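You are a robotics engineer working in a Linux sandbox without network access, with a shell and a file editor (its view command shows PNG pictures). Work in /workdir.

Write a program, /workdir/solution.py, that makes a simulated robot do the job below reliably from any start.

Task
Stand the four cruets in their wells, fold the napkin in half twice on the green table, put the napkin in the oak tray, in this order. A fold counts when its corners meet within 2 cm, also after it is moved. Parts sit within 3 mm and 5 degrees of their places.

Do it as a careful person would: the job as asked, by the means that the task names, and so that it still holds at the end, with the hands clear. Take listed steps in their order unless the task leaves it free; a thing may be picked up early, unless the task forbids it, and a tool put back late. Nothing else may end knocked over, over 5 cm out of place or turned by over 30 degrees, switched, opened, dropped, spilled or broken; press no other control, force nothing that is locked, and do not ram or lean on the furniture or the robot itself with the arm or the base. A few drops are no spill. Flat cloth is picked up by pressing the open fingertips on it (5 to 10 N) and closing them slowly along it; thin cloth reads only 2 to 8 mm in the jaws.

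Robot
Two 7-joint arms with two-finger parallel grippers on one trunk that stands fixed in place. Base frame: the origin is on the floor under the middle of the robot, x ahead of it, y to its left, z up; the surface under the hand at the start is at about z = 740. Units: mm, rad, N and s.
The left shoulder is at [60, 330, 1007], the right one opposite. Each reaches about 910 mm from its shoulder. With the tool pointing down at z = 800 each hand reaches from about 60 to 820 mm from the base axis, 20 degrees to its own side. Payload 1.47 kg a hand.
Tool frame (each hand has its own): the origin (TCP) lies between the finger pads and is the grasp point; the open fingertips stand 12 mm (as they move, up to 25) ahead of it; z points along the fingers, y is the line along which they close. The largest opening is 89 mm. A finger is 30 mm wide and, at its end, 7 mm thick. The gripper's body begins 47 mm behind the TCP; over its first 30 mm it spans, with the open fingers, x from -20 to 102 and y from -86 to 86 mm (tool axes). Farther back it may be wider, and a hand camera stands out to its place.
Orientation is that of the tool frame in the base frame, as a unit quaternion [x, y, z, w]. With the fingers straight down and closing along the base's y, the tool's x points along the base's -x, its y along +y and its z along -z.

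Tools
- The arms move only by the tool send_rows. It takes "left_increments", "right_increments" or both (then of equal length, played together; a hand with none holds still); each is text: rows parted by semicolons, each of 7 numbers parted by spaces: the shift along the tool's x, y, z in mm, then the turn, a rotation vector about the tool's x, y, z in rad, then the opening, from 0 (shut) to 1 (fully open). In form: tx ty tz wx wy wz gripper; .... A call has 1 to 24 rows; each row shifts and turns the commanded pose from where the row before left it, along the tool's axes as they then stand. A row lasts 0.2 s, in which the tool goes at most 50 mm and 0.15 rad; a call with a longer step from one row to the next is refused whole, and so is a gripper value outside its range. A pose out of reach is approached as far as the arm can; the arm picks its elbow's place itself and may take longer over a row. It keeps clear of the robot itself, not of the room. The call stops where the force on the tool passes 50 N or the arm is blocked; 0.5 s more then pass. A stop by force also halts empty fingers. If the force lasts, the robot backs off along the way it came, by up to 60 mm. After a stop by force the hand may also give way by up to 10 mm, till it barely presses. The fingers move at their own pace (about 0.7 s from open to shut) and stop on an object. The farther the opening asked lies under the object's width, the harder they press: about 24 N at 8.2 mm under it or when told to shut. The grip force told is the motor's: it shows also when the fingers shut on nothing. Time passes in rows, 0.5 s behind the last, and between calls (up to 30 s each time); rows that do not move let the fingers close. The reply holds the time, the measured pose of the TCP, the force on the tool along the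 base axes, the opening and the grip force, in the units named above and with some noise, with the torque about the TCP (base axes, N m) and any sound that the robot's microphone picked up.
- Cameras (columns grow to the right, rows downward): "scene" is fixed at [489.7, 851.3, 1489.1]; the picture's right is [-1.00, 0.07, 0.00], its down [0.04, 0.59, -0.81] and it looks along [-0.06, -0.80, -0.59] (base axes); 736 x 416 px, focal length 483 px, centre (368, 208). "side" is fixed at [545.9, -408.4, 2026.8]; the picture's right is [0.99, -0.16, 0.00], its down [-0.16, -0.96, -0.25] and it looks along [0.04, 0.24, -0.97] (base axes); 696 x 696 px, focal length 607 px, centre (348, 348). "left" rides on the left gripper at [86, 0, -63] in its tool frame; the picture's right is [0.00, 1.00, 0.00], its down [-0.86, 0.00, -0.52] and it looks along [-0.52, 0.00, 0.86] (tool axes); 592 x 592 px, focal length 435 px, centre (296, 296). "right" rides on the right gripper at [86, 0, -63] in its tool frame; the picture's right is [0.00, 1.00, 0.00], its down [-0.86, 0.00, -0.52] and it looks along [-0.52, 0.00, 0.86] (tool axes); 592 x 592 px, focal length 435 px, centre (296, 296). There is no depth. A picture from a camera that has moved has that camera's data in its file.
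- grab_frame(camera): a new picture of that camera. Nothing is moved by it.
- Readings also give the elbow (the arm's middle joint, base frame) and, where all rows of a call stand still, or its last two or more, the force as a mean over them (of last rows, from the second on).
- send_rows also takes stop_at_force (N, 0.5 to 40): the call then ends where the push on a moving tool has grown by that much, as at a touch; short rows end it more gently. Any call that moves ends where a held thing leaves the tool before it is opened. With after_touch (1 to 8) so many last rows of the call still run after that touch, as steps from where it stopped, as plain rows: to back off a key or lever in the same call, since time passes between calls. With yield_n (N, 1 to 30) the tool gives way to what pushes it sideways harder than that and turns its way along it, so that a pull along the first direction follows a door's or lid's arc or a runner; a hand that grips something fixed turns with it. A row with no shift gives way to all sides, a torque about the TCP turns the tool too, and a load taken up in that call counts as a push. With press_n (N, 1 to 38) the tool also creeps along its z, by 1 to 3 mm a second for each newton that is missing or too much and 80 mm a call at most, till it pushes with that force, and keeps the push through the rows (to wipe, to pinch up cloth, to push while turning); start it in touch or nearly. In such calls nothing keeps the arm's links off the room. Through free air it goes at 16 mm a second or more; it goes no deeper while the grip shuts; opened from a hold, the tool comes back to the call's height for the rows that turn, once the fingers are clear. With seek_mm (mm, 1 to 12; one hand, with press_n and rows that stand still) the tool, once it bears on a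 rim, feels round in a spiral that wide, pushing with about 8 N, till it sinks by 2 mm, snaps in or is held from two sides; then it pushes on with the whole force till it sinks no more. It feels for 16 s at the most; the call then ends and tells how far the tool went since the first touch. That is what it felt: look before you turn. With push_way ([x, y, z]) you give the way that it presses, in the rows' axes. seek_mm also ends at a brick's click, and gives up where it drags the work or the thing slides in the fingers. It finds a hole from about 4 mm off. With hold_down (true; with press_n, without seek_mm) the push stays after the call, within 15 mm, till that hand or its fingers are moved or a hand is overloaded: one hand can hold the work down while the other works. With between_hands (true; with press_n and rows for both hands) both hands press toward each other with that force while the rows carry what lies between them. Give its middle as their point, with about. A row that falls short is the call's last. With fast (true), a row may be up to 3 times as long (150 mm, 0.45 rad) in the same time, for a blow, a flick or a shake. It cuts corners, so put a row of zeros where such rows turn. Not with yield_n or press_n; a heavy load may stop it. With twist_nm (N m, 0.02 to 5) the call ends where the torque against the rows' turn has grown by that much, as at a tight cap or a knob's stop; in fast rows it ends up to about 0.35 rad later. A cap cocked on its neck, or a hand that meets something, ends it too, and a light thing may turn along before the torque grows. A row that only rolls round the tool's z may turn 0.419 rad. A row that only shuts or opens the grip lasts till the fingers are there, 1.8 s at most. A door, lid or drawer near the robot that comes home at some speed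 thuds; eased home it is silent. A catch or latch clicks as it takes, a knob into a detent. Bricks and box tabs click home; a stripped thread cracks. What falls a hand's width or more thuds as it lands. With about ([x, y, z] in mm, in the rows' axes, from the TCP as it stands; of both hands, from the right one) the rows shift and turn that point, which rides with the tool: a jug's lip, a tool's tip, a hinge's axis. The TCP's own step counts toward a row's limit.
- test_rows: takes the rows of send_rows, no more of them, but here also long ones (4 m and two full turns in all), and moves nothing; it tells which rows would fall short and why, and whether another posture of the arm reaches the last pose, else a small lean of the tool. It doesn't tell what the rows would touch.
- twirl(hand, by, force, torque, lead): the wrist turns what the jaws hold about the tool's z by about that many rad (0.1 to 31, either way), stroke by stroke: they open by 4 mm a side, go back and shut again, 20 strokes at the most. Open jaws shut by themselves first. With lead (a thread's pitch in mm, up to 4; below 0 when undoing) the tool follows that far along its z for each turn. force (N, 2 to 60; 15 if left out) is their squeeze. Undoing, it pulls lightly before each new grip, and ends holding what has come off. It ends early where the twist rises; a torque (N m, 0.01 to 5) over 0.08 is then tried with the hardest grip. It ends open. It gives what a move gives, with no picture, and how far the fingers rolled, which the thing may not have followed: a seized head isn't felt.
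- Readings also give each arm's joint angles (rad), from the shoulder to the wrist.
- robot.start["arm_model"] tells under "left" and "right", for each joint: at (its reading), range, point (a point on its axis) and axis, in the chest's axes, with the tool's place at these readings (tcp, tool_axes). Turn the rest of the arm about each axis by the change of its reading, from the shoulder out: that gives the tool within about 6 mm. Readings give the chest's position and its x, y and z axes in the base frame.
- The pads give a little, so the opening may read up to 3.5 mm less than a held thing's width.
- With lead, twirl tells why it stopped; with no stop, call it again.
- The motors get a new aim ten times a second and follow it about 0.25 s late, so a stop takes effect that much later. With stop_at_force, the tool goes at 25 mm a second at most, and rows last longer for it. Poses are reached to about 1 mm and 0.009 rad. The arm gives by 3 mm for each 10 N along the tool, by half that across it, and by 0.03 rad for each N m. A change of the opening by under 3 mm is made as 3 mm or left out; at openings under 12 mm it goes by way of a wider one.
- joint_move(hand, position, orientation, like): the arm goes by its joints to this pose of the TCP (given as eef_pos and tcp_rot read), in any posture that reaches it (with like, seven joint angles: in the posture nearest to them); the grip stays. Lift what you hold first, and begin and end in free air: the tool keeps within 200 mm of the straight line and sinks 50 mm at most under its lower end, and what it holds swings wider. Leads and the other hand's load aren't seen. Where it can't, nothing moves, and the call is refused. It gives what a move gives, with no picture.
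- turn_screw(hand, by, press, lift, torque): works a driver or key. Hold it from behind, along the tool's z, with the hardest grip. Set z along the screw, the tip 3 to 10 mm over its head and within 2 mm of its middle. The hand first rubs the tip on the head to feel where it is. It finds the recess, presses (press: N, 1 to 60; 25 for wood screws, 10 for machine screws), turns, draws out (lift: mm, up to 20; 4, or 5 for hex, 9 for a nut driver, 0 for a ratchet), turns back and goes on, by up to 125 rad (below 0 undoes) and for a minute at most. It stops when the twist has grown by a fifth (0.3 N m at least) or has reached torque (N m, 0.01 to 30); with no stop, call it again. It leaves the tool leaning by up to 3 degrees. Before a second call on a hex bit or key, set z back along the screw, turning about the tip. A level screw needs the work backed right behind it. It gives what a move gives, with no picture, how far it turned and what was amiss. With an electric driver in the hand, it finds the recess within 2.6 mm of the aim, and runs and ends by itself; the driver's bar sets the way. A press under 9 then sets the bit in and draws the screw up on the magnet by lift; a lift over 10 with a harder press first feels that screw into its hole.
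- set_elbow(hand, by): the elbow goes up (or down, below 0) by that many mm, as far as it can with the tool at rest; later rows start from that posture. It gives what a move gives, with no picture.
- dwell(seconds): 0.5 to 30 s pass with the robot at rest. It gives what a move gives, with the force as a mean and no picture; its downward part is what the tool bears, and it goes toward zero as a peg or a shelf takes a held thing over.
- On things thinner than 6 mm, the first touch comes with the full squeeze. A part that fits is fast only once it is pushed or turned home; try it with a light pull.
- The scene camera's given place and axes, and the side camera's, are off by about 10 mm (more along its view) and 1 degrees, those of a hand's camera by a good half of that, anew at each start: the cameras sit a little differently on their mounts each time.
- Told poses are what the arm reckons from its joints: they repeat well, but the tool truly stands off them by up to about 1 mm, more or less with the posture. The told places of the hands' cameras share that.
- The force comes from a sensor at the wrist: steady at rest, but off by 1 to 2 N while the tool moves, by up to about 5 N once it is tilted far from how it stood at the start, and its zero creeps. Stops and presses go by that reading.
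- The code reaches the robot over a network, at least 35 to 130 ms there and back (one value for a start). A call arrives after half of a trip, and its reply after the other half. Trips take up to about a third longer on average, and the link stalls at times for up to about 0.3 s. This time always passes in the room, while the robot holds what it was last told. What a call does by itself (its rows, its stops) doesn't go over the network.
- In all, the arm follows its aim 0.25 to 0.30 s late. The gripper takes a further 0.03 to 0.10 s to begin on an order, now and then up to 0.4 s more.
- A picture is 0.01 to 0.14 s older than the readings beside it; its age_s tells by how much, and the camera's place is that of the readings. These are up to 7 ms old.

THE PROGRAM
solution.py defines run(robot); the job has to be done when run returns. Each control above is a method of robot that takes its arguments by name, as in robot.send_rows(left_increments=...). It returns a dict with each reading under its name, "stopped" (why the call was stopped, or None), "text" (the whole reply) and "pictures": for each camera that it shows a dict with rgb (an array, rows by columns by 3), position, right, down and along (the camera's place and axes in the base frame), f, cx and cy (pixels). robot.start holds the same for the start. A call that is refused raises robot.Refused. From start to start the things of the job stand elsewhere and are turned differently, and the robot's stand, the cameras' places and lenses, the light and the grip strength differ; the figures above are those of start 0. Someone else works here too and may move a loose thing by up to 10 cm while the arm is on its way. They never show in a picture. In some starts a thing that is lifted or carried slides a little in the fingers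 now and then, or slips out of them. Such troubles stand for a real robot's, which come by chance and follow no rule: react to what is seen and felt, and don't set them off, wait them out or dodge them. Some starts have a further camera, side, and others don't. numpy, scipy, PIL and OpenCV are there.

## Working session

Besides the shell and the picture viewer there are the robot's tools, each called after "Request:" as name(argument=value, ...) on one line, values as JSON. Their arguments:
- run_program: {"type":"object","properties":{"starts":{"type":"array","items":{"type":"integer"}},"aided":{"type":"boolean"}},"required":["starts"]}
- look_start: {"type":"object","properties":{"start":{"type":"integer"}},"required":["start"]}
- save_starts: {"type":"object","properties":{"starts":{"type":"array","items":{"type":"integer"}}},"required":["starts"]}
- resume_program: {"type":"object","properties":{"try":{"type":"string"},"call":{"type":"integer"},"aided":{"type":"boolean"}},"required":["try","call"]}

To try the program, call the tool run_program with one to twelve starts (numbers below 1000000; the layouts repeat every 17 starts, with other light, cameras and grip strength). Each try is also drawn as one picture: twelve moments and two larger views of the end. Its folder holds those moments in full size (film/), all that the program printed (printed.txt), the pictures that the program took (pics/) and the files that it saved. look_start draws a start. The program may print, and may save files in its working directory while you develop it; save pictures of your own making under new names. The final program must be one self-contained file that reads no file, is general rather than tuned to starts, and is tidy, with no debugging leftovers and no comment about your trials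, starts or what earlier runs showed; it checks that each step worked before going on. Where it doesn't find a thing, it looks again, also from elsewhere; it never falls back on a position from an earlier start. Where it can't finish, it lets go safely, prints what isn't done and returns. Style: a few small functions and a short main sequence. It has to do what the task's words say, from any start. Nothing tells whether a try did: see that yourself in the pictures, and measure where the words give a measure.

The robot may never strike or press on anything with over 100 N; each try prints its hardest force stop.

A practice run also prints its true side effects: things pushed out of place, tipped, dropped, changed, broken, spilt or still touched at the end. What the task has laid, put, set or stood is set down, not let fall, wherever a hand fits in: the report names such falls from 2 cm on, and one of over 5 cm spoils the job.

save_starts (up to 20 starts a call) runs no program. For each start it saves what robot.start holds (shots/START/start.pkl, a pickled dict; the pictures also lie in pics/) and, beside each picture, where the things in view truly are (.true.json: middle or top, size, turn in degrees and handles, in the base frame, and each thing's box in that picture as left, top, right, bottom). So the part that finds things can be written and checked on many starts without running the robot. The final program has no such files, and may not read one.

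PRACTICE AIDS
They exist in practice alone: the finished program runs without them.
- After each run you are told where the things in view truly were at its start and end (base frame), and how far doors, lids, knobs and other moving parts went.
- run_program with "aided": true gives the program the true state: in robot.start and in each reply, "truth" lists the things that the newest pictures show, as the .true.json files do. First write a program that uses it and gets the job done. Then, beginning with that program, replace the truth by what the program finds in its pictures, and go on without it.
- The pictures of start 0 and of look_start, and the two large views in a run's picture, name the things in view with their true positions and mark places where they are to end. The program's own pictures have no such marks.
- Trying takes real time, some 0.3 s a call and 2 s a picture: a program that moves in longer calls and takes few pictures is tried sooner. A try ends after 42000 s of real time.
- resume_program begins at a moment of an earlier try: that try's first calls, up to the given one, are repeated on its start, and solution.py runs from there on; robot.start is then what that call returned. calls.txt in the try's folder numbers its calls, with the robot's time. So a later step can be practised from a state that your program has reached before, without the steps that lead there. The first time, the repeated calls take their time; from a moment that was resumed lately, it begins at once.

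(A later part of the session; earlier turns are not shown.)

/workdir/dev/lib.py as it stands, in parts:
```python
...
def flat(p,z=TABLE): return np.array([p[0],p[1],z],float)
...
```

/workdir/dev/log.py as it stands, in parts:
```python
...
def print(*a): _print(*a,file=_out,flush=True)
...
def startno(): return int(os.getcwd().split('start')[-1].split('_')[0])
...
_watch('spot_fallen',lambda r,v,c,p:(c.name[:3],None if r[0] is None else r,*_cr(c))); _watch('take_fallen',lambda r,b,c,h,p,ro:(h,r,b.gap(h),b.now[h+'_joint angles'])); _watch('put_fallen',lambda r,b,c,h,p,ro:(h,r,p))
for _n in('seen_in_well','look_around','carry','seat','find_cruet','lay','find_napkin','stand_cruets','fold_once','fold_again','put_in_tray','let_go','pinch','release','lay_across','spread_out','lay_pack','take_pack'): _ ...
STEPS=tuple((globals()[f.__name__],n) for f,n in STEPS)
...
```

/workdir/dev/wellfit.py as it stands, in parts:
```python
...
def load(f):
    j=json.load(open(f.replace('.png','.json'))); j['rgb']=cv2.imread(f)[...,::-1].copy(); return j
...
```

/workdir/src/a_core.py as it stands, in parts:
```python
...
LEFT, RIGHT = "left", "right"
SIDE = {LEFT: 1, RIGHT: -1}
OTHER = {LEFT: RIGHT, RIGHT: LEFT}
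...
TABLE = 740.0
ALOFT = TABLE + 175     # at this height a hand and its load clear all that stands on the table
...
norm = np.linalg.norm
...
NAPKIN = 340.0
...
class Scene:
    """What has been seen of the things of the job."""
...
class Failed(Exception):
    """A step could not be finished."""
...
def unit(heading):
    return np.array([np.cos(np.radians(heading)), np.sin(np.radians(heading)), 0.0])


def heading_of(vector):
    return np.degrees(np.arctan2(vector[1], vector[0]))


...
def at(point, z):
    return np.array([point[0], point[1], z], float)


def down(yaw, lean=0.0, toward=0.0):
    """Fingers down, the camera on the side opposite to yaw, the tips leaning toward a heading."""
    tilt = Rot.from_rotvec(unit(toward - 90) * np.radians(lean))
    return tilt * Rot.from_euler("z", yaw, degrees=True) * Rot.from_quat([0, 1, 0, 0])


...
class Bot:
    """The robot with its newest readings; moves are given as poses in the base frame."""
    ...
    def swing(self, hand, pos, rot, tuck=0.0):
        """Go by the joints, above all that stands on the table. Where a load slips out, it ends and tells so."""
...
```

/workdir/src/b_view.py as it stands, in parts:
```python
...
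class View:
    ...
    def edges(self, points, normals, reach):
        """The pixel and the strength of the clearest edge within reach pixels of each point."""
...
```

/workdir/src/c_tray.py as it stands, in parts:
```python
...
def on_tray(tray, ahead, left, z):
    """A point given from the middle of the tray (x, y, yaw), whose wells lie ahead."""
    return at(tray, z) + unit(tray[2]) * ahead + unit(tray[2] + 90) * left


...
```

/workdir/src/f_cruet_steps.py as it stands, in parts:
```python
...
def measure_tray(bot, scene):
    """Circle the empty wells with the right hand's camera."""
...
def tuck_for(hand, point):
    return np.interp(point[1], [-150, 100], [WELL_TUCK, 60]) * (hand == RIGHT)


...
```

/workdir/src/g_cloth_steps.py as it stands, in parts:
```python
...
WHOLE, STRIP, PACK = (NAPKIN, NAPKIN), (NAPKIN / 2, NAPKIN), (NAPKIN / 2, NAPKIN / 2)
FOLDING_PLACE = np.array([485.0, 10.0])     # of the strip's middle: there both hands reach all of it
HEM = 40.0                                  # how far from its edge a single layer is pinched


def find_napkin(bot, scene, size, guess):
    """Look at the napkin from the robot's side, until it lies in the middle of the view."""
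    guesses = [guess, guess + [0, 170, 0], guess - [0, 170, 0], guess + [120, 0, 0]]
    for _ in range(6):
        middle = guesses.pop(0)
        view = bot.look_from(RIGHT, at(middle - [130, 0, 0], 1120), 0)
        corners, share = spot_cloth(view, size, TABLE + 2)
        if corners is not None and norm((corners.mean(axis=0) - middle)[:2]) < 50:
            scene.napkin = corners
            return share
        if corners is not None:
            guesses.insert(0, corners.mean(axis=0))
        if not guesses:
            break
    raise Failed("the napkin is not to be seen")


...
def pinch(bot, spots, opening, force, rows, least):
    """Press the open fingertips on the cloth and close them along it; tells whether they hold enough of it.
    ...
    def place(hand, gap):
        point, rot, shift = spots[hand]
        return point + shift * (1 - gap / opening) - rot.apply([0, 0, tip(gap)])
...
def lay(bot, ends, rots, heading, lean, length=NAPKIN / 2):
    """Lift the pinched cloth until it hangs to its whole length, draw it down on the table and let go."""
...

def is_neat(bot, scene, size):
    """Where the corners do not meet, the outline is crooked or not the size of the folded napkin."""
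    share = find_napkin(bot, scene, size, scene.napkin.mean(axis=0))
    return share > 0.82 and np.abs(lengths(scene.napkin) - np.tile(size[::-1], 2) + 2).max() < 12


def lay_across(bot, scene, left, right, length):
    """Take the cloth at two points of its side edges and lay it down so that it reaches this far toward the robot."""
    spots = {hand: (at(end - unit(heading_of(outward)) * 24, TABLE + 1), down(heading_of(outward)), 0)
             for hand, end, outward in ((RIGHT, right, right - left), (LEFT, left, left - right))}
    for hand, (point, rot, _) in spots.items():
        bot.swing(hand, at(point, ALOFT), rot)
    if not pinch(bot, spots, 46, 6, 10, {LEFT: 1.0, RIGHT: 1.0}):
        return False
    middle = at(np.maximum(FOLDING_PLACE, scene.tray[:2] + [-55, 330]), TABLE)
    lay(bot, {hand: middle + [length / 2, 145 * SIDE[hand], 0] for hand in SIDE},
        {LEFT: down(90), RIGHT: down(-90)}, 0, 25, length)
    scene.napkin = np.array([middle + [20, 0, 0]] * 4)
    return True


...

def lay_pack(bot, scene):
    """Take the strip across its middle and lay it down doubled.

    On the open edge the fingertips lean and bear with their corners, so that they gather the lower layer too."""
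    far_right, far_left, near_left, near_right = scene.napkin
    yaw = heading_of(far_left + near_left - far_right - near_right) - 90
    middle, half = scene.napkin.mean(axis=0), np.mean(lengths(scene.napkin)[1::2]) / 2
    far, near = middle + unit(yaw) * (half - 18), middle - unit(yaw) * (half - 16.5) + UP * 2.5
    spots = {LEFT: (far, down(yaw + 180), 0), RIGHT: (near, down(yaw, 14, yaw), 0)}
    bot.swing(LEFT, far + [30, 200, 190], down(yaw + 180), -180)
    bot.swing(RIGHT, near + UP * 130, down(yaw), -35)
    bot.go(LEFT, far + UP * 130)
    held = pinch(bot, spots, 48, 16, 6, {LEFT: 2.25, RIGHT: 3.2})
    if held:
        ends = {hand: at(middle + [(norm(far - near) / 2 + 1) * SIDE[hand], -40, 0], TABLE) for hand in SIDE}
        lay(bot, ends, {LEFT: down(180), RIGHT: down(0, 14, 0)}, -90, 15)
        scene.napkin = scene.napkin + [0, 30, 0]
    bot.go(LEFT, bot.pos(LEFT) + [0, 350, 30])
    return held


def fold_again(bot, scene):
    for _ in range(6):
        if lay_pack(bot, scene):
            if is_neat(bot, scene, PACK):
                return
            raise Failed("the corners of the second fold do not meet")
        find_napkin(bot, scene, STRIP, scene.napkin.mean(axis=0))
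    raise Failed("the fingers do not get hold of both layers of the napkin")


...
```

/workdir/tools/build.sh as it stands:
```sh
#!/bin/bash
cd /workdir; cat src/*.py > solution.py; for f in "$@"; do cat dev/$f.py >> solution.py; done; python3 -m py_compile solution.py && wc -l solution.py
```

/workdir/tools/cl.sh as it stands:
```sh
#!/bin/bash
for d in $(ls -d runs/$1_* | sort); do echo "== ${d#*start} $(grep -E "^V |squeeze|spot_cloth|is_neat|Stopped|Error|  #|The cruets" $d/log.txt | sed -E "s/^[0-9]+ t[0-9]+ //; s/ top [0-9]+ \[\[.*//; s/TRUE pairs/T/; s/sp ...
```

```bash
cd /workdir; python3 - <<'EOF'
p='src/g_cloth_steps.py'; s=open(p).read()
old=s[s.index('def lay_across'):s.index('def lay_pack')]
new='''def pinch_across(bot, left, right):
    """Both hands pinch up one layer of cloth, near these points of its side edges."""
    spots = {hand: (at(end - unit(heading_of(outward)) * 24, TABLE + 1), down(heading_of(outward)), 0)
             for hand, end, outward in ((RIGHT, right, right - left), (LEFT, left, left - right))}
    for hand, (point, rot, _) in spots.items():
        bot.swing(hand, at(point, ALOFT), rot, TUCK * (hand == RIGHT))
    return pinch(bot, spots, 46, 6, 10, {LEFT: 1.0, RIGHT: 1.0})


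def lay_across(bot, scene, heading, lean, length):
    """Lay what pinch_across has taken down on the folding place."""
    middle = at(np.maximum(FOLDING_PLACE, scene.tray[:2] + [-55, 330]), TABLE)
    end = middle + unit(heading) * length / 2 - [BACK * (heading != 0), 0, 0]
    lay(bot, {hand: end + [0, 145 * SIDE[hand], 0] for hand in SIDE}, {LEFT: down(90), RIGHT: down(-90)},
        heading, lean, length)
    scene.napkin = np.array([middle + [20, 0, 0]] * 4)


def spread_out(bot, scene):
    """Undo a crooked first fold: lift the upper layer near its hem and draw the napkin out flat."""
    for hem in (HEM, HEM + 12, HEM + 24):
        far_right, far_left, near_left, near_right = scene.napkin
        inward = unit(heading_of(far_right + far_left - near_left - near_right)) * hem
        if pinch_across(bot, near_left + inward, near_right + inward):
            return lay_across(bot, scene, 180, LEAN, NAPKIN - hem)
        find_napkin(bot, scene, STRIP, scene.napkin.mean(axis=0))
    raise Failed("the corners of the first fold do not meet")


def fold_once(bot, scene):
    """Take the napkin at both ends of its middle line and lay it down as a strip."""
    middle = on_tray(scene.tray, 20, 360, TABLE)
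    for _ in range(5):
        find_napkin(bot, scene, WHOLE, middle)
        far_right, far_left, near_left, near_right = scene.napkin
        if pinch_across(bot, (far_left + near_left) / 2, (far_right + near_right) / 2):
            lay_across(bot, scene, 0, 25, NAPKIN / 2)
            if is_neat(bot, scene, STRIP):
                return
            spread_out(bot, scene)
        middle = scene.napkin.mean(axis=0)
    raise Failed("the napkin does not come to lie in a neat strip")


'''
s=s.replace(old,new)
s=s.replace("HEM = 40.0 ","TUCK, BACK, LEAN = 60, 50, 0\nHEM = 40.0 ")
open(p,'w').write(s)
EOF
sed -i "s/'lay_across','spread_out',/'pinch_across','spread_out',/" dev/log.py
cat > dev/e19.py <<'EOF'


def _run(robot):
    global HEM,LEAN
    k=[3419,3421,3423,3425,3426,3428,3431,3433,3436,3442,3443,3438].index(startno())
    HEM=[28,36,46][k%3]; LEAN=[0,-25][k//3%2]; off=[(22,0),(0,0),(0,-15),(15,15)][k%4]
    print('V',HEM,LEAN,off)
    bot,scene=Bot(robot),Scene(); measure_tray(bot,scene)
    find_napkin(bot, scene, WHOLE, on_tray(scene.tray, 20, 360, TABLE))
    fr,fl,nl,nr=scene.napkin
    pinch_across(bot,(fl+nl)/2+[off[0],0,0],(fr+nr)/2+[off[1],0,0]); lay_across(bot,scene,0,25,170); is_neat(bot,scene,STRIP)
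    spread_out(bot,scene)
    find_napkin(bot, scene, WHOLE, scene.napkin.mean(axis=0))
    fr,fl,nl,nr=scene.napkin
    pinch_across(bot,(fl+nl)/2,(fr+nr)/2); lay_across(bot,scene,0,25,170); is_neat(bot,scene,STRIP)
EOF
tools/build.sh log e19; python3 -c "print([s%17 for s in [3419,3421,3423,3425,3426,3428,3431,3433,3436,3442,3443,3438]])"
```

```text
1249 solution.py
[2, 4, 6, 8, 9, 11, 14, 16, 2, 8, 9, 4]
```

```bash
cd /workdir; python3 - <<'EOF'
import json,glob
for s in (2,4):
    for g in glob.glob(f'shots/{s}/pics/*scene*.true.json')[:1]:
        j=json.load(open(g)); j=j if isinstance(j,list) else j.get('things')
        print([t for t in j if t['name']=='green table'])
EOF
```

```text
[{'name': 'green table', 'top': [595.0, 17.0, 740.0], 'size': [963.0, 780.0], 'yaw': 90.0}]
[{'name': 'green table', 'top': [745.0, -33.0, 740.0], 'size': [963.0, 780.0], 'yaw': 90.0}]
```

```bash
cd /workdir; python3 - <<'EOF'
p='src/g_cloth_steps.py'; s=open(p).read()
old=s[s.index('def pinch_across'):s.index('def lay_pack')]
new='''def lay_across(bot, scene, inward, length):
    """Pinch the cloth this far up its side edges and draw it out over the folding place; tells whether it was held."""
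    far_right, far_left, near_left, near_right = scene.napkin
    ends = {hand: near + (far - near) / norm(far - near) * inward
            for hand, near, far in ((RIGHT, near_right, far_right), (LEFT, near_left, far_left))}
    spots = {}
    for hand, end in ends.items():
        outward = heading_of(end - ends[OTHER[hand]])
        spots[hand] = point, rot, _ = at(end - unit(outward) * 24, TABLE + 1), down(outward), 0
        bot.swing(hand, at(point, ALOFT), rot, tuck_for(hand, point))
    if not pinch(bot, spots, 46, 6, 10, {LEFT: 1.0, RIGHT: 1.0}):
        return False
    middle = at(np.maximum(FOLDING_PLACE, scene.tray[:2] + [-55, 330]), TABLE)
    lay(bot, {hand: middle + [length / 2, 145 * SIDE[hand], 0] for hand in SIDE},
        {LEFT: down(90), RIGHT: down(-90)}, 0, 25, length)
    scene.napkin = np.array([middle + [20, 0, 0]] * 4)
    return True


def spread_out(bot, scene):
    """Undo a crooked strip by lifting its upper layer near the hem. Gives its size then: the hem stays turned over."""
    for hem in (40, 55, 70):
        if lay_across(bot, scene, hem, NAPKIN - hem):
            return NAPKIN - hem, NAPKIN
        find_napkin(bot, scene, STRIP, scene.napkin.mean(axis=0))
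    raise Failed("the corners of the first fold do not meet")


def fold_once(bot, scene):
    """Take the napkin at both ends of its middle line and lay it down as a strip."""
    size, middle = WHOLE, on_tray(scene.tray, 20, 360, TABLE)
    for _ in range(5):
        find_napkin(bot, scene, size, middle)
        if lay_across(bot, scene, NAPKIN / 2 - 1, NAPKIN / 2):
            if is_neat(bot, scene, STRIP):
                return
            size = spread_out(bot, scene)
        middle = scene.napkin.mean(axis=0)
    raise Failed("the napkin does not come to lie in a neat strip")


'''
s=s.replace(old,new)
i=s.index("TUCK, BACK, LEAN"); j=s.index("\n\n\ndef find_napkin"); s=s[:i].rstrip('\n')+s[j:]
open(p,'w').write(s)
EOF
sed -i "s/'pinch_across','spread_out',/'lay_across','spread_out',/" dev/log.py; sed -n 1,12p src/g_cloth_steps.py
grep -h "spot_cloth" runs/02[0-9]_*/log.txt runs/01[5-9]_*/log.txt | grep -v None | sed -E 's/.*\]\] \[([^]]*)\] ([0-9.]+) TRUE pairs ([0-9]+) ([0-9]+) all ([0-9]+).*/\1 \2 \3 \4 \5/; s/\. / /g' | awk '{if ($1>300&&$2>300) w=w" "$2"/"$4; else if ($1>300) s=s" "$1"/"$2"/"$3"/"$4":"$5":"$6","$7; else p=p" "$1"/"$2"/"$3"/"$4":"$5":"$8} END{print "W"w; print "S"s; print "P"p}' | cut -c1-2500
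```

```text
# ---------------------------------------------------------------- the napkin

WHOLE, STRIP, PACK = (NAPKIN, NAPKIN), (NAPKIN / 2, NAPKIN), (NAPKIN / 2, NAPKIN / 2)
FOLDING_PLACE = np.array([485.0, 10.0])     # of the strip's middle: there both hands reach all of it


def find_napkin(bot, scene, size, guess):
    """Look at the napkin from the robot's side, until it lies in the middle of the view."""
    guesses = [guess, guess + [0, 170, 0], guess - [0, 170, 0], guess + [120, 0, 0]]
    for _ in range(6):
W 336/340 338/341 335/340 335/339 337/340 337/341 336/340 336/341 337/340 337/340 337/340 337/340 335/339 337/341 338/340 336/339 337/339 337/340 337/341 336/339 338/340 336/340 337/340 336/341 336/340 336/339 337/340 338/340 337/340 337/339 338/341 336/339 337/340 338/340 336/339 337/341 337/340 337/339 336/340 338/340 334/340 336/341 337/341 337/340 335/340 338/341
S 337/167/337/169:0.95:1,3 339/167/337/169:0.94:2,3 340/173/337/175:0.77:23,72 313/176/360/181:0.70:23,78 315/185/333/173:0.53:28,105 316/192/331/172:0.42:40,133 336/166/339/168:0.93:2,3 337/167/338/169:0.99:2,2 338/168/338/169:0.91:1,2 338/166/339/169:0.96:1,1 338/168/338/169:0.94:1,2 338/167/337/169:0.95:3,4 337/168/337/168:0.93:1,3 337/166/339/171:0.97:2,2 337/167/339/169:0.97:2,2 337/164/339/170:0.95:2,2 338/167/340/171:0.98:4,1 314/174/332/167:0.88:1,18 321/172/331/167:0.93:1,14 328/167/333/169:0.93:1,7 317/192/321/149:0.69:2,33 324/176/327/160:0.70:1,22 326/174/330/167:0.82:2,7 324/172/332/167:0.78:2,7 338/168/337/169:0.93:3,1 335/166/339/168:0.97:3,2 337/166/341/169:0.90:3,1 319/166/325/169:0.82:1,9 321/169/332/166:0.86:1,11 324/167/338/167:0.92:2,9 329/166/335/167:0.86:1,9 339/172/306/168:0.60:2,14 308/170/321/166:0.78:2,14 315/168/320/167:0.85:2,7 317/167/326/168:0.88:2,4 338/168/337/169:0.93:2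,2 322/169/323/168:0.97:1,11 324/168/324/168:0.86:2,9 329/169/330/168:0.84:1,6 315/182/324/163:0.82:2,25 318/179/324/163:0.82:1,18 327/172/327/167:0.74:2,11 332/177/340/159:0.52:2,14 338/175/335/160:0.53:2,12 341/187/337/158:0.42:3,9 325/167/311/171:0.62:3,7 339/168/338/170:0.93:2,4 336/167/337/169:0.95:1,3 339/167/337/169:0.96:3,1 337/168/339/169:0.94:3,4 339/167/339/170:0.99:3,1 335/166/341/170:0.94:3,2 337/166/338/168:0.99:2,2 323/166/323/169:0.94:2,2 336/166/339/169:0.95:4,2 318/165/332/169:0.92:4,15 333/165/335/166:0.97:3,2 338/166/339/169:0.93:3,2 315/164/322/170:0.88:1,6 338/168/337/169:0.93:3,4 318/167/330/169:0.94:7,8 339/166/339/169:0.97:3,1 321/166/324/169:0.93:1,1 337/176/330/180:0.69:17,30 339/166/338/168:0.93:3,2 316/165/323/169:0.88:1,6 337/168/338/170:0.96:3,3 314/157/333/173:0.87:3,16 338/167/338/169:0.96:2,2 316/168/324/167:0.91:3,6 337/168/337/169:0.95:3,3 339/159/334/171:0.57:6,23 312/175/340/170:0.66:3,3 336/168/340/168:0.93:3,3 320/165/324/170:0.95:1,4 338/167/338/169:0.97:2,2 314/159/325/170:0.83:2,7 338/165/337/165:0.87:14,2 336/167/339/169:0.96:1,2 323/166/323/170:0.93:1,3 338/167/337/169:0.93:3,2 338/166/337/169:0.97:2,2 339/167/338/169:0.98:2,2 339/167/338/169:0.94:1,3 338/167/338/169:0.97:3,1 338/167/338/169:0.98:1,2 338/166/339/171:0.99:2,2 338/168/338/169:0.94:1,3 338/168/338/169:0.94:3,2 338/166/338/170:0.97:2,1
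P 170/168/170/167:0.94:12 175/172/176/164:0.94:4 169/169/170/167:0.95:13 175/172/174/164:0.93:5 175/174/159/157:0.23:211 169/168/170/167:0.97:10 174/171/174/163:0.93:4 169/168/170/168:0.97:10 175/173/175/165:0.93:5 169/169/171/168:0.97:11 176/173/175/164:0.93:5 170/175/173/167:0.93:18 175/172/179/168:0.97:9 170/168/172/166:0.97:16 175/172/176/164:0.93:5 169/168/170/168:0.97:14 169/168/170/167:0.96:11 175/173/173/164:0.94:4 170/167/171/168:0.97:15 174/171/177/164:0.94:10 171/171/172/166:0.95:14 175/173/175/165:0.97:6 170/168/169/168:0.97:10 169/168/171/167:0.97:9 169/168/171/166:0.93:10 170/170/171/166:0.97:7 170/167/171/167:0.95:11 170/168/169/168:0.95:12 169/168/170/166:0.94:10 170/167/170/169:0.95:13 170/166/170/169:0.91:11 169/174/172/163:0.92:14 168/168/172/168:0.92:17 175/172/174/167:1.00:5 170/167/171/167:0.93:11 174/164/174/169:0.89:5 169/169/170/168:0.95:9 176/173/173/162:0.92:6 169/168/170/167:0.95:13 176/172/175/164:0.94:5 170/169/171/167:0.95:13 176/173/173/166:0.96:6 170/168/170/168:0.93:11 175/173/174/163:0.93:5 170/168/171/168:0.93:11 175/171/176/164:0.93:5 170/168/170/167:0.97:11 175/172/175/165:0.93:4 170/168/171/166:0.95:9 175/171/175/166:0.96:5 170/170/171/167:0.97:11 176/173/175/164:0.94:5
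```

```bash
cd /workdir; python3 - <<'EOF'
p='src/g_cloth_steps.py'; s=open(p).read()
def rep(a,b):
    global s
    assert a in s,a; s=s.replace(a,b)
rep('''def lay_across(bot, scene, inward, length):
    """Pinch the cloth this far up its side edges and draw it out over the folding place; tells whether it was held."""
    far_right, far_left, near_left, near_right = scene.napkin
    ends = {hand: near + (far - near) / norm(far - near) * inward
            for hand, near, far in ((RIGHT, near_right, far_right), (LEFT, near_left, far_left))}
    spots = {}
''','''def lay_across(bot, scene, part, length):
    """Pinch the cloth this part of the way up both side edges and draw it out over the folding place.

    Tells whether the fingers got hold of it."""
    far_right, far_left, near_left, near_right = scene.napkin
    ends = {RIGHT: near_right + (far_right - near_right) * part, LEFT: near_left + (far_left - near_left) * part}
    spots = {}
''')
rep('''    for hem in (40, 55, 70):
        if lay_across(bot, scene, hem, NAPKIN - hem):''','''    for hem in (52, 69, 86):
        if lay_across(bot, scene, hem / STRIP[0], NAPKIN - hem):''')
rep('''lay_across(bot, scene, NAPKIN / 2 - 1, NAPKIN / 2):
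            if is_neat(bot, scene, STRIP):''','''lay_across(bot, scene, STRIP[0] / size[0], STRIP[0]):
            if is_neat(bot, scene, STRIP, 8):''')
rep('def is_neat(bot, scene, size):','def is_neat(bot, scene, size, slack):')
rep('.max() < 12','.max() < slack')
rep('is_neat(bot, scene, PACK):','is_neat(bot, scene, PACK, 12):')
open(p,'w').write(s)
EOF
cat > dev/e19.py <<'EOF'


def _run(robot):
    k=[3419,3421,3423,3425,3426,3428,3431,3433,3436,3442,3443,3438].index(startno())
    off=[(22,0),(-15,-15),(0,-15),(15,15)][(k+k//4)%4]
    print('V',off)
    bot,scene=Bot(robot),Scene(); measure_tray(bot,scene)
    real=globals()['lay_across']; n=[0]
    def fake(b,s,p,l):
        n[0]+=1
        if n[0]==1: s.napkin=s.napkin+np.outer([off[1],off[0],off[0],off[1]],[1,0,0])
        return real(b,s,p,l)
    globals()['lay_across']=fake
    fold_once(bot,scene); fold_again(bot,scene)
EOF
tools/build.sh log e19
```

```text
1244 solution.py
```

Request:
run_program(starts=[3419,3421,3423,3425,3426,3428,3431,3433,3436,3442,3443,3438], aided=true)

```text
start 3419: the program ran to its end; ended at 244 s after 137 calls; force stops 0; side effects: none; picture: runs/031_start3419/film.png
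truly, at the start (base frame, mm): salt shaker middle [296.0, 328.0, 771.0], turned -48.0 degrees; pepper shaker middle [296.0, 390.0, 773.0], turned -177.0 degrees; vinegar cruet middle [480.0, 376.0, 785.0], turned 64.0 degrees; oil cruet middle [706.0, 302.0, 785.0], turned 84.0 degrees; napkin middle [445.0, 82.0, 741.0], its own corners [[636.0, -60.0, 741.0], [586.0, 272.0, 741.0], [254.0, 222.0, 741.0], [300.0, -106.0, 741.0]], 100% lying open; green table top [595.0, 17.0, 740.0], turned 90.0 degrees; oak tray top [374.0, -280.0, 748.0], turned 90.0 degrees; oak tray middle [410.0, -280.0, 752.0], turned -90.0 degrees; tray leaflet middle [816.0, -183.0, 873.0], turned -99.0 degrees
truly, at the end (base frame, mm): salt shaker middle [296.0, 328.0, 771.0], turned -48.0 degrees; pepper shaker middle [296.0, 390.0, 773.0], turned -177.0 degrees; vinegar cruet middle [480.0, 376.0, 785.0], turned 64.0 degrees; oil cruet middle [706.0, 302.0, 785.0], turned 84.0 degrees; napkin middle [581.0, 47.0, 747.0], its own corners [[436.0, -49.0, 741.0], [618.0, 207.0, 760.0], [588.0, 188.0, 743.0], [581.0, -121.0, 742.0]], 43% lying open; green table top [595.0, 17.0, 740.0], turned 90.0 degrees; oak tray top [374.0, -280.0, 748.0], turned 90.0 degrees; tray leaflet middle [816.0, -183.0, 873.0], turned -99.0 degrees; oak tray middle [410.0, -280.0, 752.0], turned -90.0 degrees

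start 3421: the program ran to its end; ended at 278 s after 145 calls; force stops 0; side effects: none; picture: runs/031_start3421/film.png
truly, at the start (base frame, mm): salt shaker middle [575.0, 254.0, 771.0], turned 114.0 degrees; pepper shaker middle [456.0, 369.0, 773.0], turned 58.0 degrees; vinegar cruet middle [427.0, 229.0, 785.0], turned -125.0 degrees; oil cruet middle [605.0, 356.0, 785.0], turned -62.0 degrees; napkin middle [563.0, 6.0, 741.0], its own corners [[766.0, -120.0, 741.0], [689.0, 205.0, 741.0], [362.0, 130.0, 741.0], [435.0, -193.0, 741.0]], 100% lying open; green table top [745.0, -33.0, 740.0], turned 90.0 degrees; oak tray top [524.0, -330.0, 748.0], turned 90.0 degrees
truly, at the end (base frame, mm): salt shaker middle [575.0, 254.0, 771.0], turned 114.0 degrees; pepper shaker middle [456.0, 369.0, 773.0], turned 58.0 degrees; vinegar cruet middle [427.0, 229.0, 785.0], turned -125.0 degrees; oil cruet middle [605.0, 356.0, 785.0], turned -62.0 degrees; napkin middle [637.0, 11.0, 743.0], its own corners [[651.0, -156.0, 745.0], [605.0, 160.0, 749.0], [680.0, 184.0, 745.0], [724.0, -149.0, 746.0]], 42% lying open; green table top [745.0, -33.0, 740.0], turned 90.0 degrees; oak tray top [524.0, -330.0, 748.0], turned 90.0 degrees; oak tray middle [560.0, -330.0, 752.0], turned -90.0 degrees; tray leaflet middle [968.0, -187.0, 873.0], turned -73.0 degrees

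start 3423: the program ran to its end; ended at 278 s after 149 calls; force stops 0; side effects: none; picture: runs/031_start3423/film.png
truly, at the start (base frame, mm): salt shaker middle [663.0, 227.0, 771.0], turned 57.0 degrees; pepper shaker middle [487.0, 255.0, 773.0], turned 172.0 degrees; vinegar cruet middle [361.0, 366.0, 785.0], turned -7.0 degrees; oil cruet middle [251.0, 401.0, 785.0], turned -129.0 degrees; napkin middle [408.0, 55.0, 741.0], its own corners [[592.0, -96.0, 741.0], [558.0, 238.0, 741.0], [224.0, 204.0, 741.0], [254.0, -125.0, 741.0]], 100% lying open; green table top [595.0, -33.0, 740.0], turned 90.0 degrees; oak tray top [374.0, -330.0, 748.0], turned 90.0 degrees; oak tray middle [410.0, -330.0, 752.0], turned -90.0 degrees; tray leaflet middle [780.0, -297.0, 873.0], turned -95.0 degrees
truly, at the end (base frame, mm): salt shaker middle [663.0, 227.0, 771.0], turned 57.0 degrees; pepper shaker middle [487.0, 255.0, 773.0], turned 172.0 degrees; vinegar cruet middle [361.0, 366.0, 785.0], turned -7.0 degrees; oil cruet middle [251.0, 401.0, 785.0], turned -129.0 degrees; napkin middle [579.0, -1.0, 746.0], its own corners [[427.0, -104.0, 741.0], [581.0, 181.0, 741.0], [621.0, 137.0, 763.0], [619.0, -174.0, 750.0]], 47% lying open; green table top [595.0, -33.0, 740.0], turned 90.0 degrees; oak tray top [374.0, -330.0, 748.0], turned 90.0 degrees; oak tray middle [410.0, -330.0, 752.0], turned -90.0 degrees; tray leaflet middle [780.0, -297.0, 873.0], turned -95.0 degrees

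start 3425: the program ran to its end; ended at 251 s after 149 calls; force stops 0; side effects: none; picture: runs/031_start3425/film.png
truly, at the start (base frame, mm): salt shaker middle [315.0, 330.0, 771.0], turned -113.0 degrees; pepper shaker middle [484.0, 406.0, 773.0], turned 5.0 degrees; vinegar cruet middle [437.0, 273.0, 785.0], turned 61.0 degrees; oil cruet middle [549.0, 379.0, 785.0], turned -164.0 degrees; napkin middle [428.0, 4.0, 741.0], its own corners [[613.0, -146.0, 741.0], [577.0, 188.0, 741.0], [243.0, 152.0, 741.0], [275.0, -177.0, 741.0]], 100% lying open; green table top [595.0, -33.0, 740.0], turned 90.0 degrees; oak tray top [374.0, -330.0, 748.0], turned 90.0 degrees; oak tray middle [410.0, -330.0, 752.0], turned -90.0 degrees
truly, at the end (base frame, mm): salt shaker middle [315.0, 330.0, 771.0], turned -113.0 degrees; pepper shaker middle [484.0, 406.0, 773.0], turned 5.0 degrees; vinegar cruet middle [437.0, 273.0, 785.0], turned 61.0 degrees; oil cruet middle [549.0, 379.0, 785.0], turned -164.0 degrees; napkin middle [609.0, 3.0, 743.0], its own corners [[650.0, -158.0, 747.0], [625.0, 167.0, 743.0], [587.0, 165.0, 743.0], [626.0, -162.0, 743.0]], 38% lying open; green table top [595.0, -33.0, 740.0], turned 90.0 degrees; oak tray top [374.0, -330.0, 748.0], turned 90.0 degrees; tray leaflet middle [841.0, -281.0, 873.0], turned -87.0 degrees; oak tray middle [410.0, -330.0, 752.0], turned -90.0 degrees

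start 3426: the program ran to its end; ended at 332 s after 173 calls; force stops 0; side effects: none; picture: runs/031_start3426/film.png
truly, at the start (base frame, mm): salt shaker middle [593.0, 268.0, 771.0], turned 112.0 degrees; pepper shaker middle [343.0, 316.0, 773.0], turned -168.0 degrees; vinegar cruet middle [490.0, 387.0, 785.0], turned 1.0 degrees; oil cruet middle [766.0, 340.0, 785.0], turned -51.0 degrees; napkin middle [447.0, 63.0, 741.0], its own corners [[642.0, -74.0, 741.0], [583.0, 257.0, 741.0], [253.0, 198.0, 741.0], [307.0, -129.0, 741.0]], 100% lying open; green table top [645.0, -33.0, 740.0], turned 90.0 degrees; oak tray top [424.0, -330.0, 748.0], turned 90.0 degrees; oak tray middle [460.0, -330.0, 752.0], turned -90.0 degrees; tray leaflet middle [850.0, -193.0, 873.0], turned -98.0 degrees
truly, at the end (base frame, mm): salt shaker middle [593.0, 268.0, 771.0], turned 112.0 degrees; pepper shaker middle [343.0, 316.0, 773.0], turned -168.0 degrees; vinegar cruet middle [490.0, 387.0, 785.0], turned 1.0 degrees; oil cruet middle [766.0, 340.0, 785.0], turned -51.0 degrees; napkin middle [563.0, 20.0, 743.0], its own corners [[593.0, -187.0, 757.0], [468.0, 84.0, 746.0], [530.0, 241.0, 741.0], [416.0, -72.0, 741.0]], 57% lying open; green table top [645.0, -33.0, 740.0], turned 90.0 degrees; oak tray top [424.0, -331.0, 748.0], turned 90.0 degrees; oak tray middle [460.0, -331.0, 752.0], turned -90.0 degrees; tray leaflet middle [850.0, -193.0, 873.0], turned -98.0 degrees

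start 3428: the program ran to its end; ended at 258 s after 148 calls; force stops 0; side effects: none; picture: runs/031_start3428/film.png
truly, at the start (base frame, mm): salt shaker middle [424.0, 228.0, 771.0], turned 151.0 degrees; pepper shaker middle [724.0, 218.0, 773.0], turned 13.0 degrees; vinegar cruet middle [520.0, 232.0, 785.0], turned 95.0 degrees; oil cruet middle [713.0, 292.0, 785.0], turned -131.0 degrees; napkin middle [518.0, 11.0, 741.0], its own corners [[707.0, -134.0, 741.0], [661.0, 200.0, 741.0], [329.0, 154.0, 741.0], [371.0, -174.0, 741.0]], 100% lying open; green table top [695.0, -33.0, 740.0], turned 90.0 degrees; oak tray top [474.0, -330.0, 748.0], turned 90.0 degrees; oak tray middle [510.0, -330.0, 752.0], turned -90.0 degrees
truly, at the end (base frame, mm): salt shaker middle [424.0, 228.0, 771.0], turned 151.0 degrees; pepper shaker middle [724.0, 218.0, 773.0], turned 13.0 degrees; vinegar cruet middle [520.0, 232.0, 785.0], turned 95.0 degrees; oil cruet middle [713.0, 292.0, 785.0], turned -131.0 degrees; napkin middle [568.0, 2.0, 745.0], its own corners [[397.0, -78.0, 741.0], [600.0, 181.0, 741.0], [623.0, 144.0, 763.0], [606.0, -185.0, 756.0]], 52% lying open; green table top [695.0, -33.0, 740.0], turned 90.0 degrees; oak tray top [474.0, -330.0, 748.0], turned 90.0 degrees; oak tray middle [510.0, -330.0, 752.0], turned -90.0 degrees; tray leaflet middle [928.0, -227.0, 873.0], turned -94.0 degrees

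start 3431: the program ran to its end; ended at 319 s after 168 calls; force stops 0; side effects: none; picture: runs/031_start3431/film.png
truly, at the start (base frame, mm): salt shaker middle [550.0, 281.0, 771.0], turned -129.0 degrees; pepper shaker middle [653.0, 342.0, 773.0], turned 91.0 degrees; vinegar cruet middle [408.0, 330.0, 785.0], turned 123.0 degrees; oil cruet middle [737.0, 279.0, 785.0], turned -90.0 degrees; napkin middle [521.0, 6.0, 741.0], its own corners [[701.0, -150.0, 741.0], [675.0, 186.0, 741.0], [341.0, 160.0, 741.0], [363.0, -171.0, 741.0]], 100% lying open; green table top [695.0, -33.0, 740.0], turned 90.0 degrees; oak tray top [474.0, -330.0, 748.0], turned 90.0 degrees; oak tray middle [510.0, -330.0, 752.0], turned -90.0 degrees
truly, at the end (base frame, mm): salt shaker middle [550.0, 281.0, 771.0], turned -129.0 degrees; pepper shaker middle [653.0, 342.0, 773.0], turned 91.0 degrees; vinegar cruet middle [408.0, 330.0, 785.0], turned 123.0 degrees; oil cruet middle [737.0, 279.0, 785.0], turned -90.0 degrees; napkin middle [572.0, 26.0, 744.0], its own corners [[527.0, -114.0, 746.0], [563.0, 200.0, 757.0], [425.0, 157.0, 741.0], [506.0, -160.0, 741.0]], 59% lying open; green table top [695.0, -33.0, 740.0], turned 90.0 degrees; tray leaflet middle [840.0, -302.0, 873.0], turned -93.0 degrees; oak tray middle [510.0, -330.0, 752.0], turned -90.0 degrees

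start 3433: the program ran to its end; ended at 194 s after 119 calls; force stops 0; side effects: tt napkin on the floor; picture: runs/031_start3433/film.png
truly, at the start (base frame, mm): salt shaker middle [389.0, 217.0, 771.0], turned 177.0 degrees; pepper shaker middle [458.0, 300.0, 773.0], turned -67.0 degrees; vinegar cruet middle [601.0, 383.0, 785.0], turned -100.0 degrees; oil cruet middle [683.0, 265.0, 785.0], turned 56.0 degrees; napkin middle [578.0, 68.0, 742.0], its own corners [[768.0, -73.0, 741.0], [723.0, 249.0, 741.0], [390.0, 204.0, 740.0], [432.0, -116.0, 741.0]], 98% lying open; green table top [745.0, -33.0, 740.0], turned 90.0 degrees; oak tray top [524.0, -330.0, 748.0], turned 90.0 degrees; oak tray middle [560.0, -330.0, 752.0], turned -90.0 degrees
truly, at the end (base frame, mm): salt shaker middle [389.0, 217.0, 771.0], turned 177.0 degrees; pepper shaker middle [458.0, 300.0, 773.0], turned -67.0 degrees; vinegar cruet middle [601.0, 383.0, 785.0], turned -100.0 degrees; oil cruet middle [683.0, 265.0, 785.0], turned 56.0 degrees; napkin middle [352.0, -6.0, 6.0], its own corners [[341.0, -171.0, 1.0], [310.0, 119.0, 16.0], [468.0, 175.0, 1.0], [437.0, -142.0, 1.0]], 45% lying open; green table top [745.0, -33.0, 740.0], turned 90.0 degrees; oak tray top [524.0, -330.0, 748.0], turned 90.0 degrees

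start 3436: the program ran to its end; ended at 255 s after 145 calls; force stops 0; side effects: none; picture: runs/031_start3436/film.png
truly, at the start (base frame, mm): salt shaker middle [296.0, 328.0, 771.0], turned -48.0 degrees; pepper shaker middle [296.0, 390.0, 773.0], turned -177.0 degrees; vinegar cruet middle [480.0, 376.0, 785.0], turned 64.0 degrees; oil cruet middle [706.0, 302.0, 785.0], turned 84.0 degrees; napkin middle [445.0, 82.0, 741.0], its own corners [[636.0, -60.0, 741.0], [586.0, 273.0, 741.0], [254.0, 222.0, 741.0], [300.0, -105.0, 741.0]], 100% lying open; green table top [595.0, 17.0, 740.0], turned 90.0 degrees; oak tray top [374.0, -280.0, 748.0], turned 90.0 degrees; oak tray middle [410.0, -280.0, 752.0], turned -90.0 degrees
truly, at the end (base frame, mm): salt shaker middle [296.0, 328.0, 771.0], turned -48.0 degrees; pepper shaker middle [296.0, 390.0, 773.0], turned -177.0 degrees; vinegar cruet middle [480.0, 376.0, 785.0], turned 64.0 degrees; oil cruet middle [706.0, 302.0, 785.0], turned 84.0 degrees; napkin middle [614.0, 43.0, 744.0], its own corners [[631.0, -116.0, 743.0], [572.0, 205.0, 742.0], [582.0, 183.0, 752.0], [650.0, -124.0, 745.0]], 35% lying open; green table top [595.0, 17.0, 740.0], turned 90.0 degrees; oak tray top [374.0, -280.0, 748.0], turned 90.0 degrees; tray leaflet middle [816.0, -183.0, 873.0], turned -99.0 degrees; oak tray middle [410.0, -280.0, 752.0], turned -90.0 degrees

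start 3442: the program ran to its end; ended at 342 s after 175 calls; force stops 0; side effects: none; picture: runs/031_start3442/film.png
truly, at the start (base frame, mm): salt shaker middle [315.0, 330.0, 771.0], turned -113.0 degrees; pepper shaker middle [484.0, 406.0, 773.0], turned 5.0 degrees; vinegar cruet middle [437.0, 273.0, 785.0], turned 61.0 degrees; oil cruet middle [549.0, 380.0, 785.0], turned -164.0 degrees; napkin middle [428.0, 4.0, 741.0], its own corners [[613.0, -146.0, 741.0], [577.0, 188.0, 741.0], [243.0, 152.0, 741.0], [275.0, -177.0, 741.0]], 100% lying open; green table top [595.0, -33.0, 740.0], turned 90.0 degrees; oak tray top [374.0, -330.0, 748.0], turned 90.0 degrees; oak tray middle [410.0, -330.0, 752.0], turned -90.0 degrees; tray leaflet middle [802.0, -276.0, 873.0], turned -79.0 degrees
truly, at the end (base frame, mm): salt shaker middle [315.0, 330.0, 771.0], turned -113.0 degrees; pepper shaker middle [484.0, 406.0, 773.0], turned 5.0 degrees; vinegar cruet middle [437.0, 273.0, 785.0], turned 61.0 degrees; oil cruet middle [549.0, 380.0, 785.0], turned -164.0 degrees; napkin middle [572.0, 0.0, 747.0], its own corners [[609.0, -135.0, 741.0], [650.0, 159.0, 741.0], [390.0, 101.0, 753.0], [560.0, -181.0, 741.0]], 58% lying open; green table top [595.0, -33.0, 740.0], turned 90.0 degrees; oak tray top [374.0, -330.0, 748.0], turned 90.0 degrees; tray leaflet middle [815.0, -277.0, 873.0], turned -81.0 degrees; oak tray middle [410.0, -330.0, 752.0], turned -90.0 degrees

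start 3443: the program ran to its end; ended at 364 s after 196 calls; force stops 0; side effects: none; picture: runs/031_start3443/film.png
truly, at the start (base frame, mm): salt shaker middle [593.0, 268.0, 771.0], turned 112.0 degrees; pepper shaker middle [343.0, 316.0, 773.0], turned -168.0 degrees; vinegar cruet middle [490.0, 387.0, 785.0], turned 1.0 degrees; oil cruet middle [766.0, 340.0, 785.0], turned -51.0 degrees; napkin middle [447.0, 63.0, 741.0], its own corners [[642.0, -74.0, 741.0], [583.0, 257.0, 741.0], [253.0, 198.0, 741.0], [307.0, -129.0, 741.0]], 100% lying open; green table top [645.0, -33.0, 740.0], turned 90.0 degrees; oak tray top [424.0, -330.0, 748.0], turned 90.0 degrees; oak tray middle [460.0, -330.0, 752.0], turned -90.0 degrees
truly, at the end (base frame, mm): salt shaker middle [593.0, 268.0, 771.0], turned 112.0 degrees; pepper shaker middle [343.0, 316.0, 773.0], turned -168.0 degrees; vinegar cruet middle [490.0, 387.0, 785.0], turned 1.0 degrees; oil cruet middle [766.0, 340.0, 785.0], turned -51.0 degrees; napkin middle [517.0, 20.0, 741.0], its own corners [[613.0, -159.0, 741.0], [605.0, 177.0, 742.0], [379.0, 199.0, 741.0], [346.0, -131.0, 741.0]], 86% lying open; green table top [645.0, -33.0, 740.0], turned 90.0 degrees; oak tray top [424.0, -330.0, 748.0], turned 90.0 degrees; tray leaflet middle [850.0, -193.0, 873.0], turned -98.0 degrees; oak tray middle [460.0, -330.0, 752.0], turned -90.0 degrees

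start 3438: the program ran to its end; ended at 141 s after 75 calls; force stops 0; side effects: none; picture: runs/031_start3438/film.png
truly, at the start (base frame, mm): salt shaker middle [575.0, 254.0, 771.0], turned 114.0 degrees; pepper shaker middle [456.0, 369.0, 773.0], turned 58.0 degrees; vinegar cruet middle [427.0, 229.0, 785.0], turned -125.0 degrees; oil cruet middle [605.0, 356.0, 785.0], turned -62.0 degrees; napkin middle [563.0, 6.0, 741.0], its own corners [[766.0, -120.0, 741.0], [689.0, 205.0, 741.0], [362.0, 130.0, 741.0], [435.0, -193.0, 741.0]], 100% lying open; green table top [745.0, -33.0, 740.0], turned 90.0 degrees; oak tray top [524.0, -330.0, 748.0], turned 90.0 degrees; oak tray middle [560.0, -330.0, 752.0], turned -90.0 degrees
truly, at the end (base frame, mm): salt shaker middle [575.0, 254.0, 771.0], turned 114.0 degrees; pepper shaker middle [456.0, 369.0, 773.0], turned 58.0 degrees; vinegar cruet middle [427.0, 229.0, 785.0], turned -125.0 degrees; oil cruet middle [605.0, 356.0, 785.0], turned -62.0 degrees; napkin middle [523.0, 36.0, 743.0], its own corners [[427.0, 112.0, 753.0], [434.0, 117.0, 747.0], [460.0, 119.0, 746.0], [454.0, 108.0, 741.0]], 27% lying open; green table top [745.0, -33.0, 740.0], turned 90.0 degrees; oak tray top [524.0, -330.0, 748.0], turned 90.0 degrees
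```

```bash
cd /workdir; for d in runs/031_*; do echo "== ${d#*start} $(grep -E "^V |squeeze|spot_cloth|is_neat|Stopped|Error|leant" $d/log.txt | sed -E "s/^[0-9]+ t[0-9]+ //; s/ top [0-9]+ \[\[.*//; s/TRUE pairs/T/; s/spot_cloth \[\[.*\]\] \[/[/; s/squeeze//; s/\('[lr]', ([0-9.]+), [0-9.]+\)/\1/g; s/\. / /g; s/is_neat True/ok/; s/is_neat False/NO/; s/ all [0-9]+//" | cut -c1-90 | head -11 | tr '\n' ';')"; done
```

```text
== 3419 V (22, 0);[326 336 332 340.] 0.89 T 339 336; 2.0 2.0;[339 192 358 160.] 0.78 T 21 45;NO; 2.0 3.3;[347 248 346 290.] 0.26 T 229 36;[347 286 337 292.] 0.17 T 229 36; 2.0 0.0;[367 270 312 293.] 0.28 T 196 37; 2.0 0.0;
== 3421 V (-15, -15);[333 338 323 339.] 0.84 T 339 335; 2.1 2.1;[339 183 338 186.] 1.00 T 34 33;NO; 4.7 3.9;[342 288 344 291.] 0.26 T 73 75;[344 285 350 276.] 0.29 T 73 75;[359 286 344 283.] 0.11 T 73 75; 1.3 0.0;[336 285 347 304.] 0.08 T 71 76;
== 3423 V (0, -15);[333 338 325 340.] 0.86 T 339 336; 2.0 2.0;[335 164 354 191.] 0.89 T 37 18;NO; 2.0 2.4;[323 245 333 325.] 0.31 T 285 55;[355 278 312 292.] 0.37 T 285 55; 2.0 0.0;[340 267 320 266.] 0.35 T 278 55; 2.7 0.0;
== 3425 V (15, 15);[326 338 332 340.] 0.90 T 339 336; 2.2 2.2;[340 191 337 186.] 0.94 T 35 38;NO; 4.3 3.6;[342 284 339 281.] 0.45 T 29 39;[325 297 340 268.] 0.33 T 29 39; 0.0 0.0;[349 298 336 238.] 0.33 T 29 39; 0.0 0.0;
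== 3426 V (-15, -15);  # 4 5.7 ['find_tray'] ['the right forearm leant on something, up to 38 N'] ;  # 5 7.0 ['find_tray'] ['the right forearm leant on something, up to 44 N'] ;[329 334 331 340.] 0.89 T 339 335; 2.1 2.1;[339 183 338 186.] 1.00 T 34 33;NO; 2.1 4.4;[360 262 318 302.] 0.20 T 292 73;[333 293 342 284.] 0.12 T 292 73; 2.1 0.0;
== 3428 V (0, -15);[327 338 331 340.] 0.93 T 338 335; 2.0 2.0;[338 166 355 183.] 0.86 T 38 18;NO; 2.0 2.8;[350 290 319 279.] 0.28 T 290 45;[349 276 324 286.] 0.17 T 290 45; 2.0 0.0;[322 280 328 291.] 0.16 T 255 46; 2.4 0.0;
== 3431 V (15, 15);[326 338 332 340.] 0.91 T 339 335; 2.0 2.0;[339 190 338 187.] 0.96 T 35 38;NO; 4.3 2.0;[337 286 311 279.] 0.34 T 33 230;[354 288 333 285.] 0.17 T 33 230; 0.0 0.0;[344 291 320 301.] 0.23 T 34 217; 2.0 2.4;
== 3433 V (22, 0);[317 338 325 340.] 0.89 T 339 336; 1.9 1.9;  # 37 69.2 ['lay'] ['the right forearm leant on something, up to 57 N', 'stopped in row 9;  # 38 70.9 ['lay'] ['the right forearm leant on something, up to 57 N', 'stopped in row 2;[325 205 337 151.] 0.36 T 100 168;[340 150 337 165.] 0.28 T 100 168;[342 175 338 171.] 0.20 T 100 168;[323 168 356 173.] 0.50 T 100 168;[339 167 341 165.] 0.32 T 100 168;NO;
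== 3436 V (0, -15);  # 5 10.9 ['find_tray'] ['the right forearm leant on something, up to 5 N'] ;  # 6 12.7 ['find_tray'] ['the right forearm leant on something, up to 7 N'] ;[328 337 332 341.] 0.90 T 339 336; 2.1 2.1;[337 165 356 190.] 0.88 T 38 17;NO; 4.0 2.5;[324 283 340 293.] 0.38 T 43 24;[337 298 337 277.] 0.36 T 43 24; 0.0 0.0;
== 3438 V (-15, -15);[334 338 324 341.] 0.86 T 339 335; 1.9 1.9;[339 167 339 168.] 0.99 T 3 3;ok; 3.0 5.9;[170 181 171 163.] 0.80 T 30 26;NO;
== 3442 V (15, 15);[327 336 332 341.] 0.92 T 339 336; 2.1 2.1;[339 185 335 186.] 0.93 T 34 36;NO; 4.9 4.9;[338 287 340 294.] 0.17 T 43 29;[333 281 325 290.] 0.21 T 43 29; 2.1 0.0;[340 299 337 277.] 0.13 T 39 23; 2.1 0.0;
== 3443 V (22, 0);[333 335 327 339.] 0.88 T 339 335; 1.9 1.9;[339 185 355 168.] 0.82 T 18 41;NO; 1.9 4.3;[340 276 329 292.] 0.22 T 153 36;[337 287 335 289.] 0.23 T 153 36; 1.9 1.6;[327 202 342 171.] 0.62 T 140 74;NO;
```

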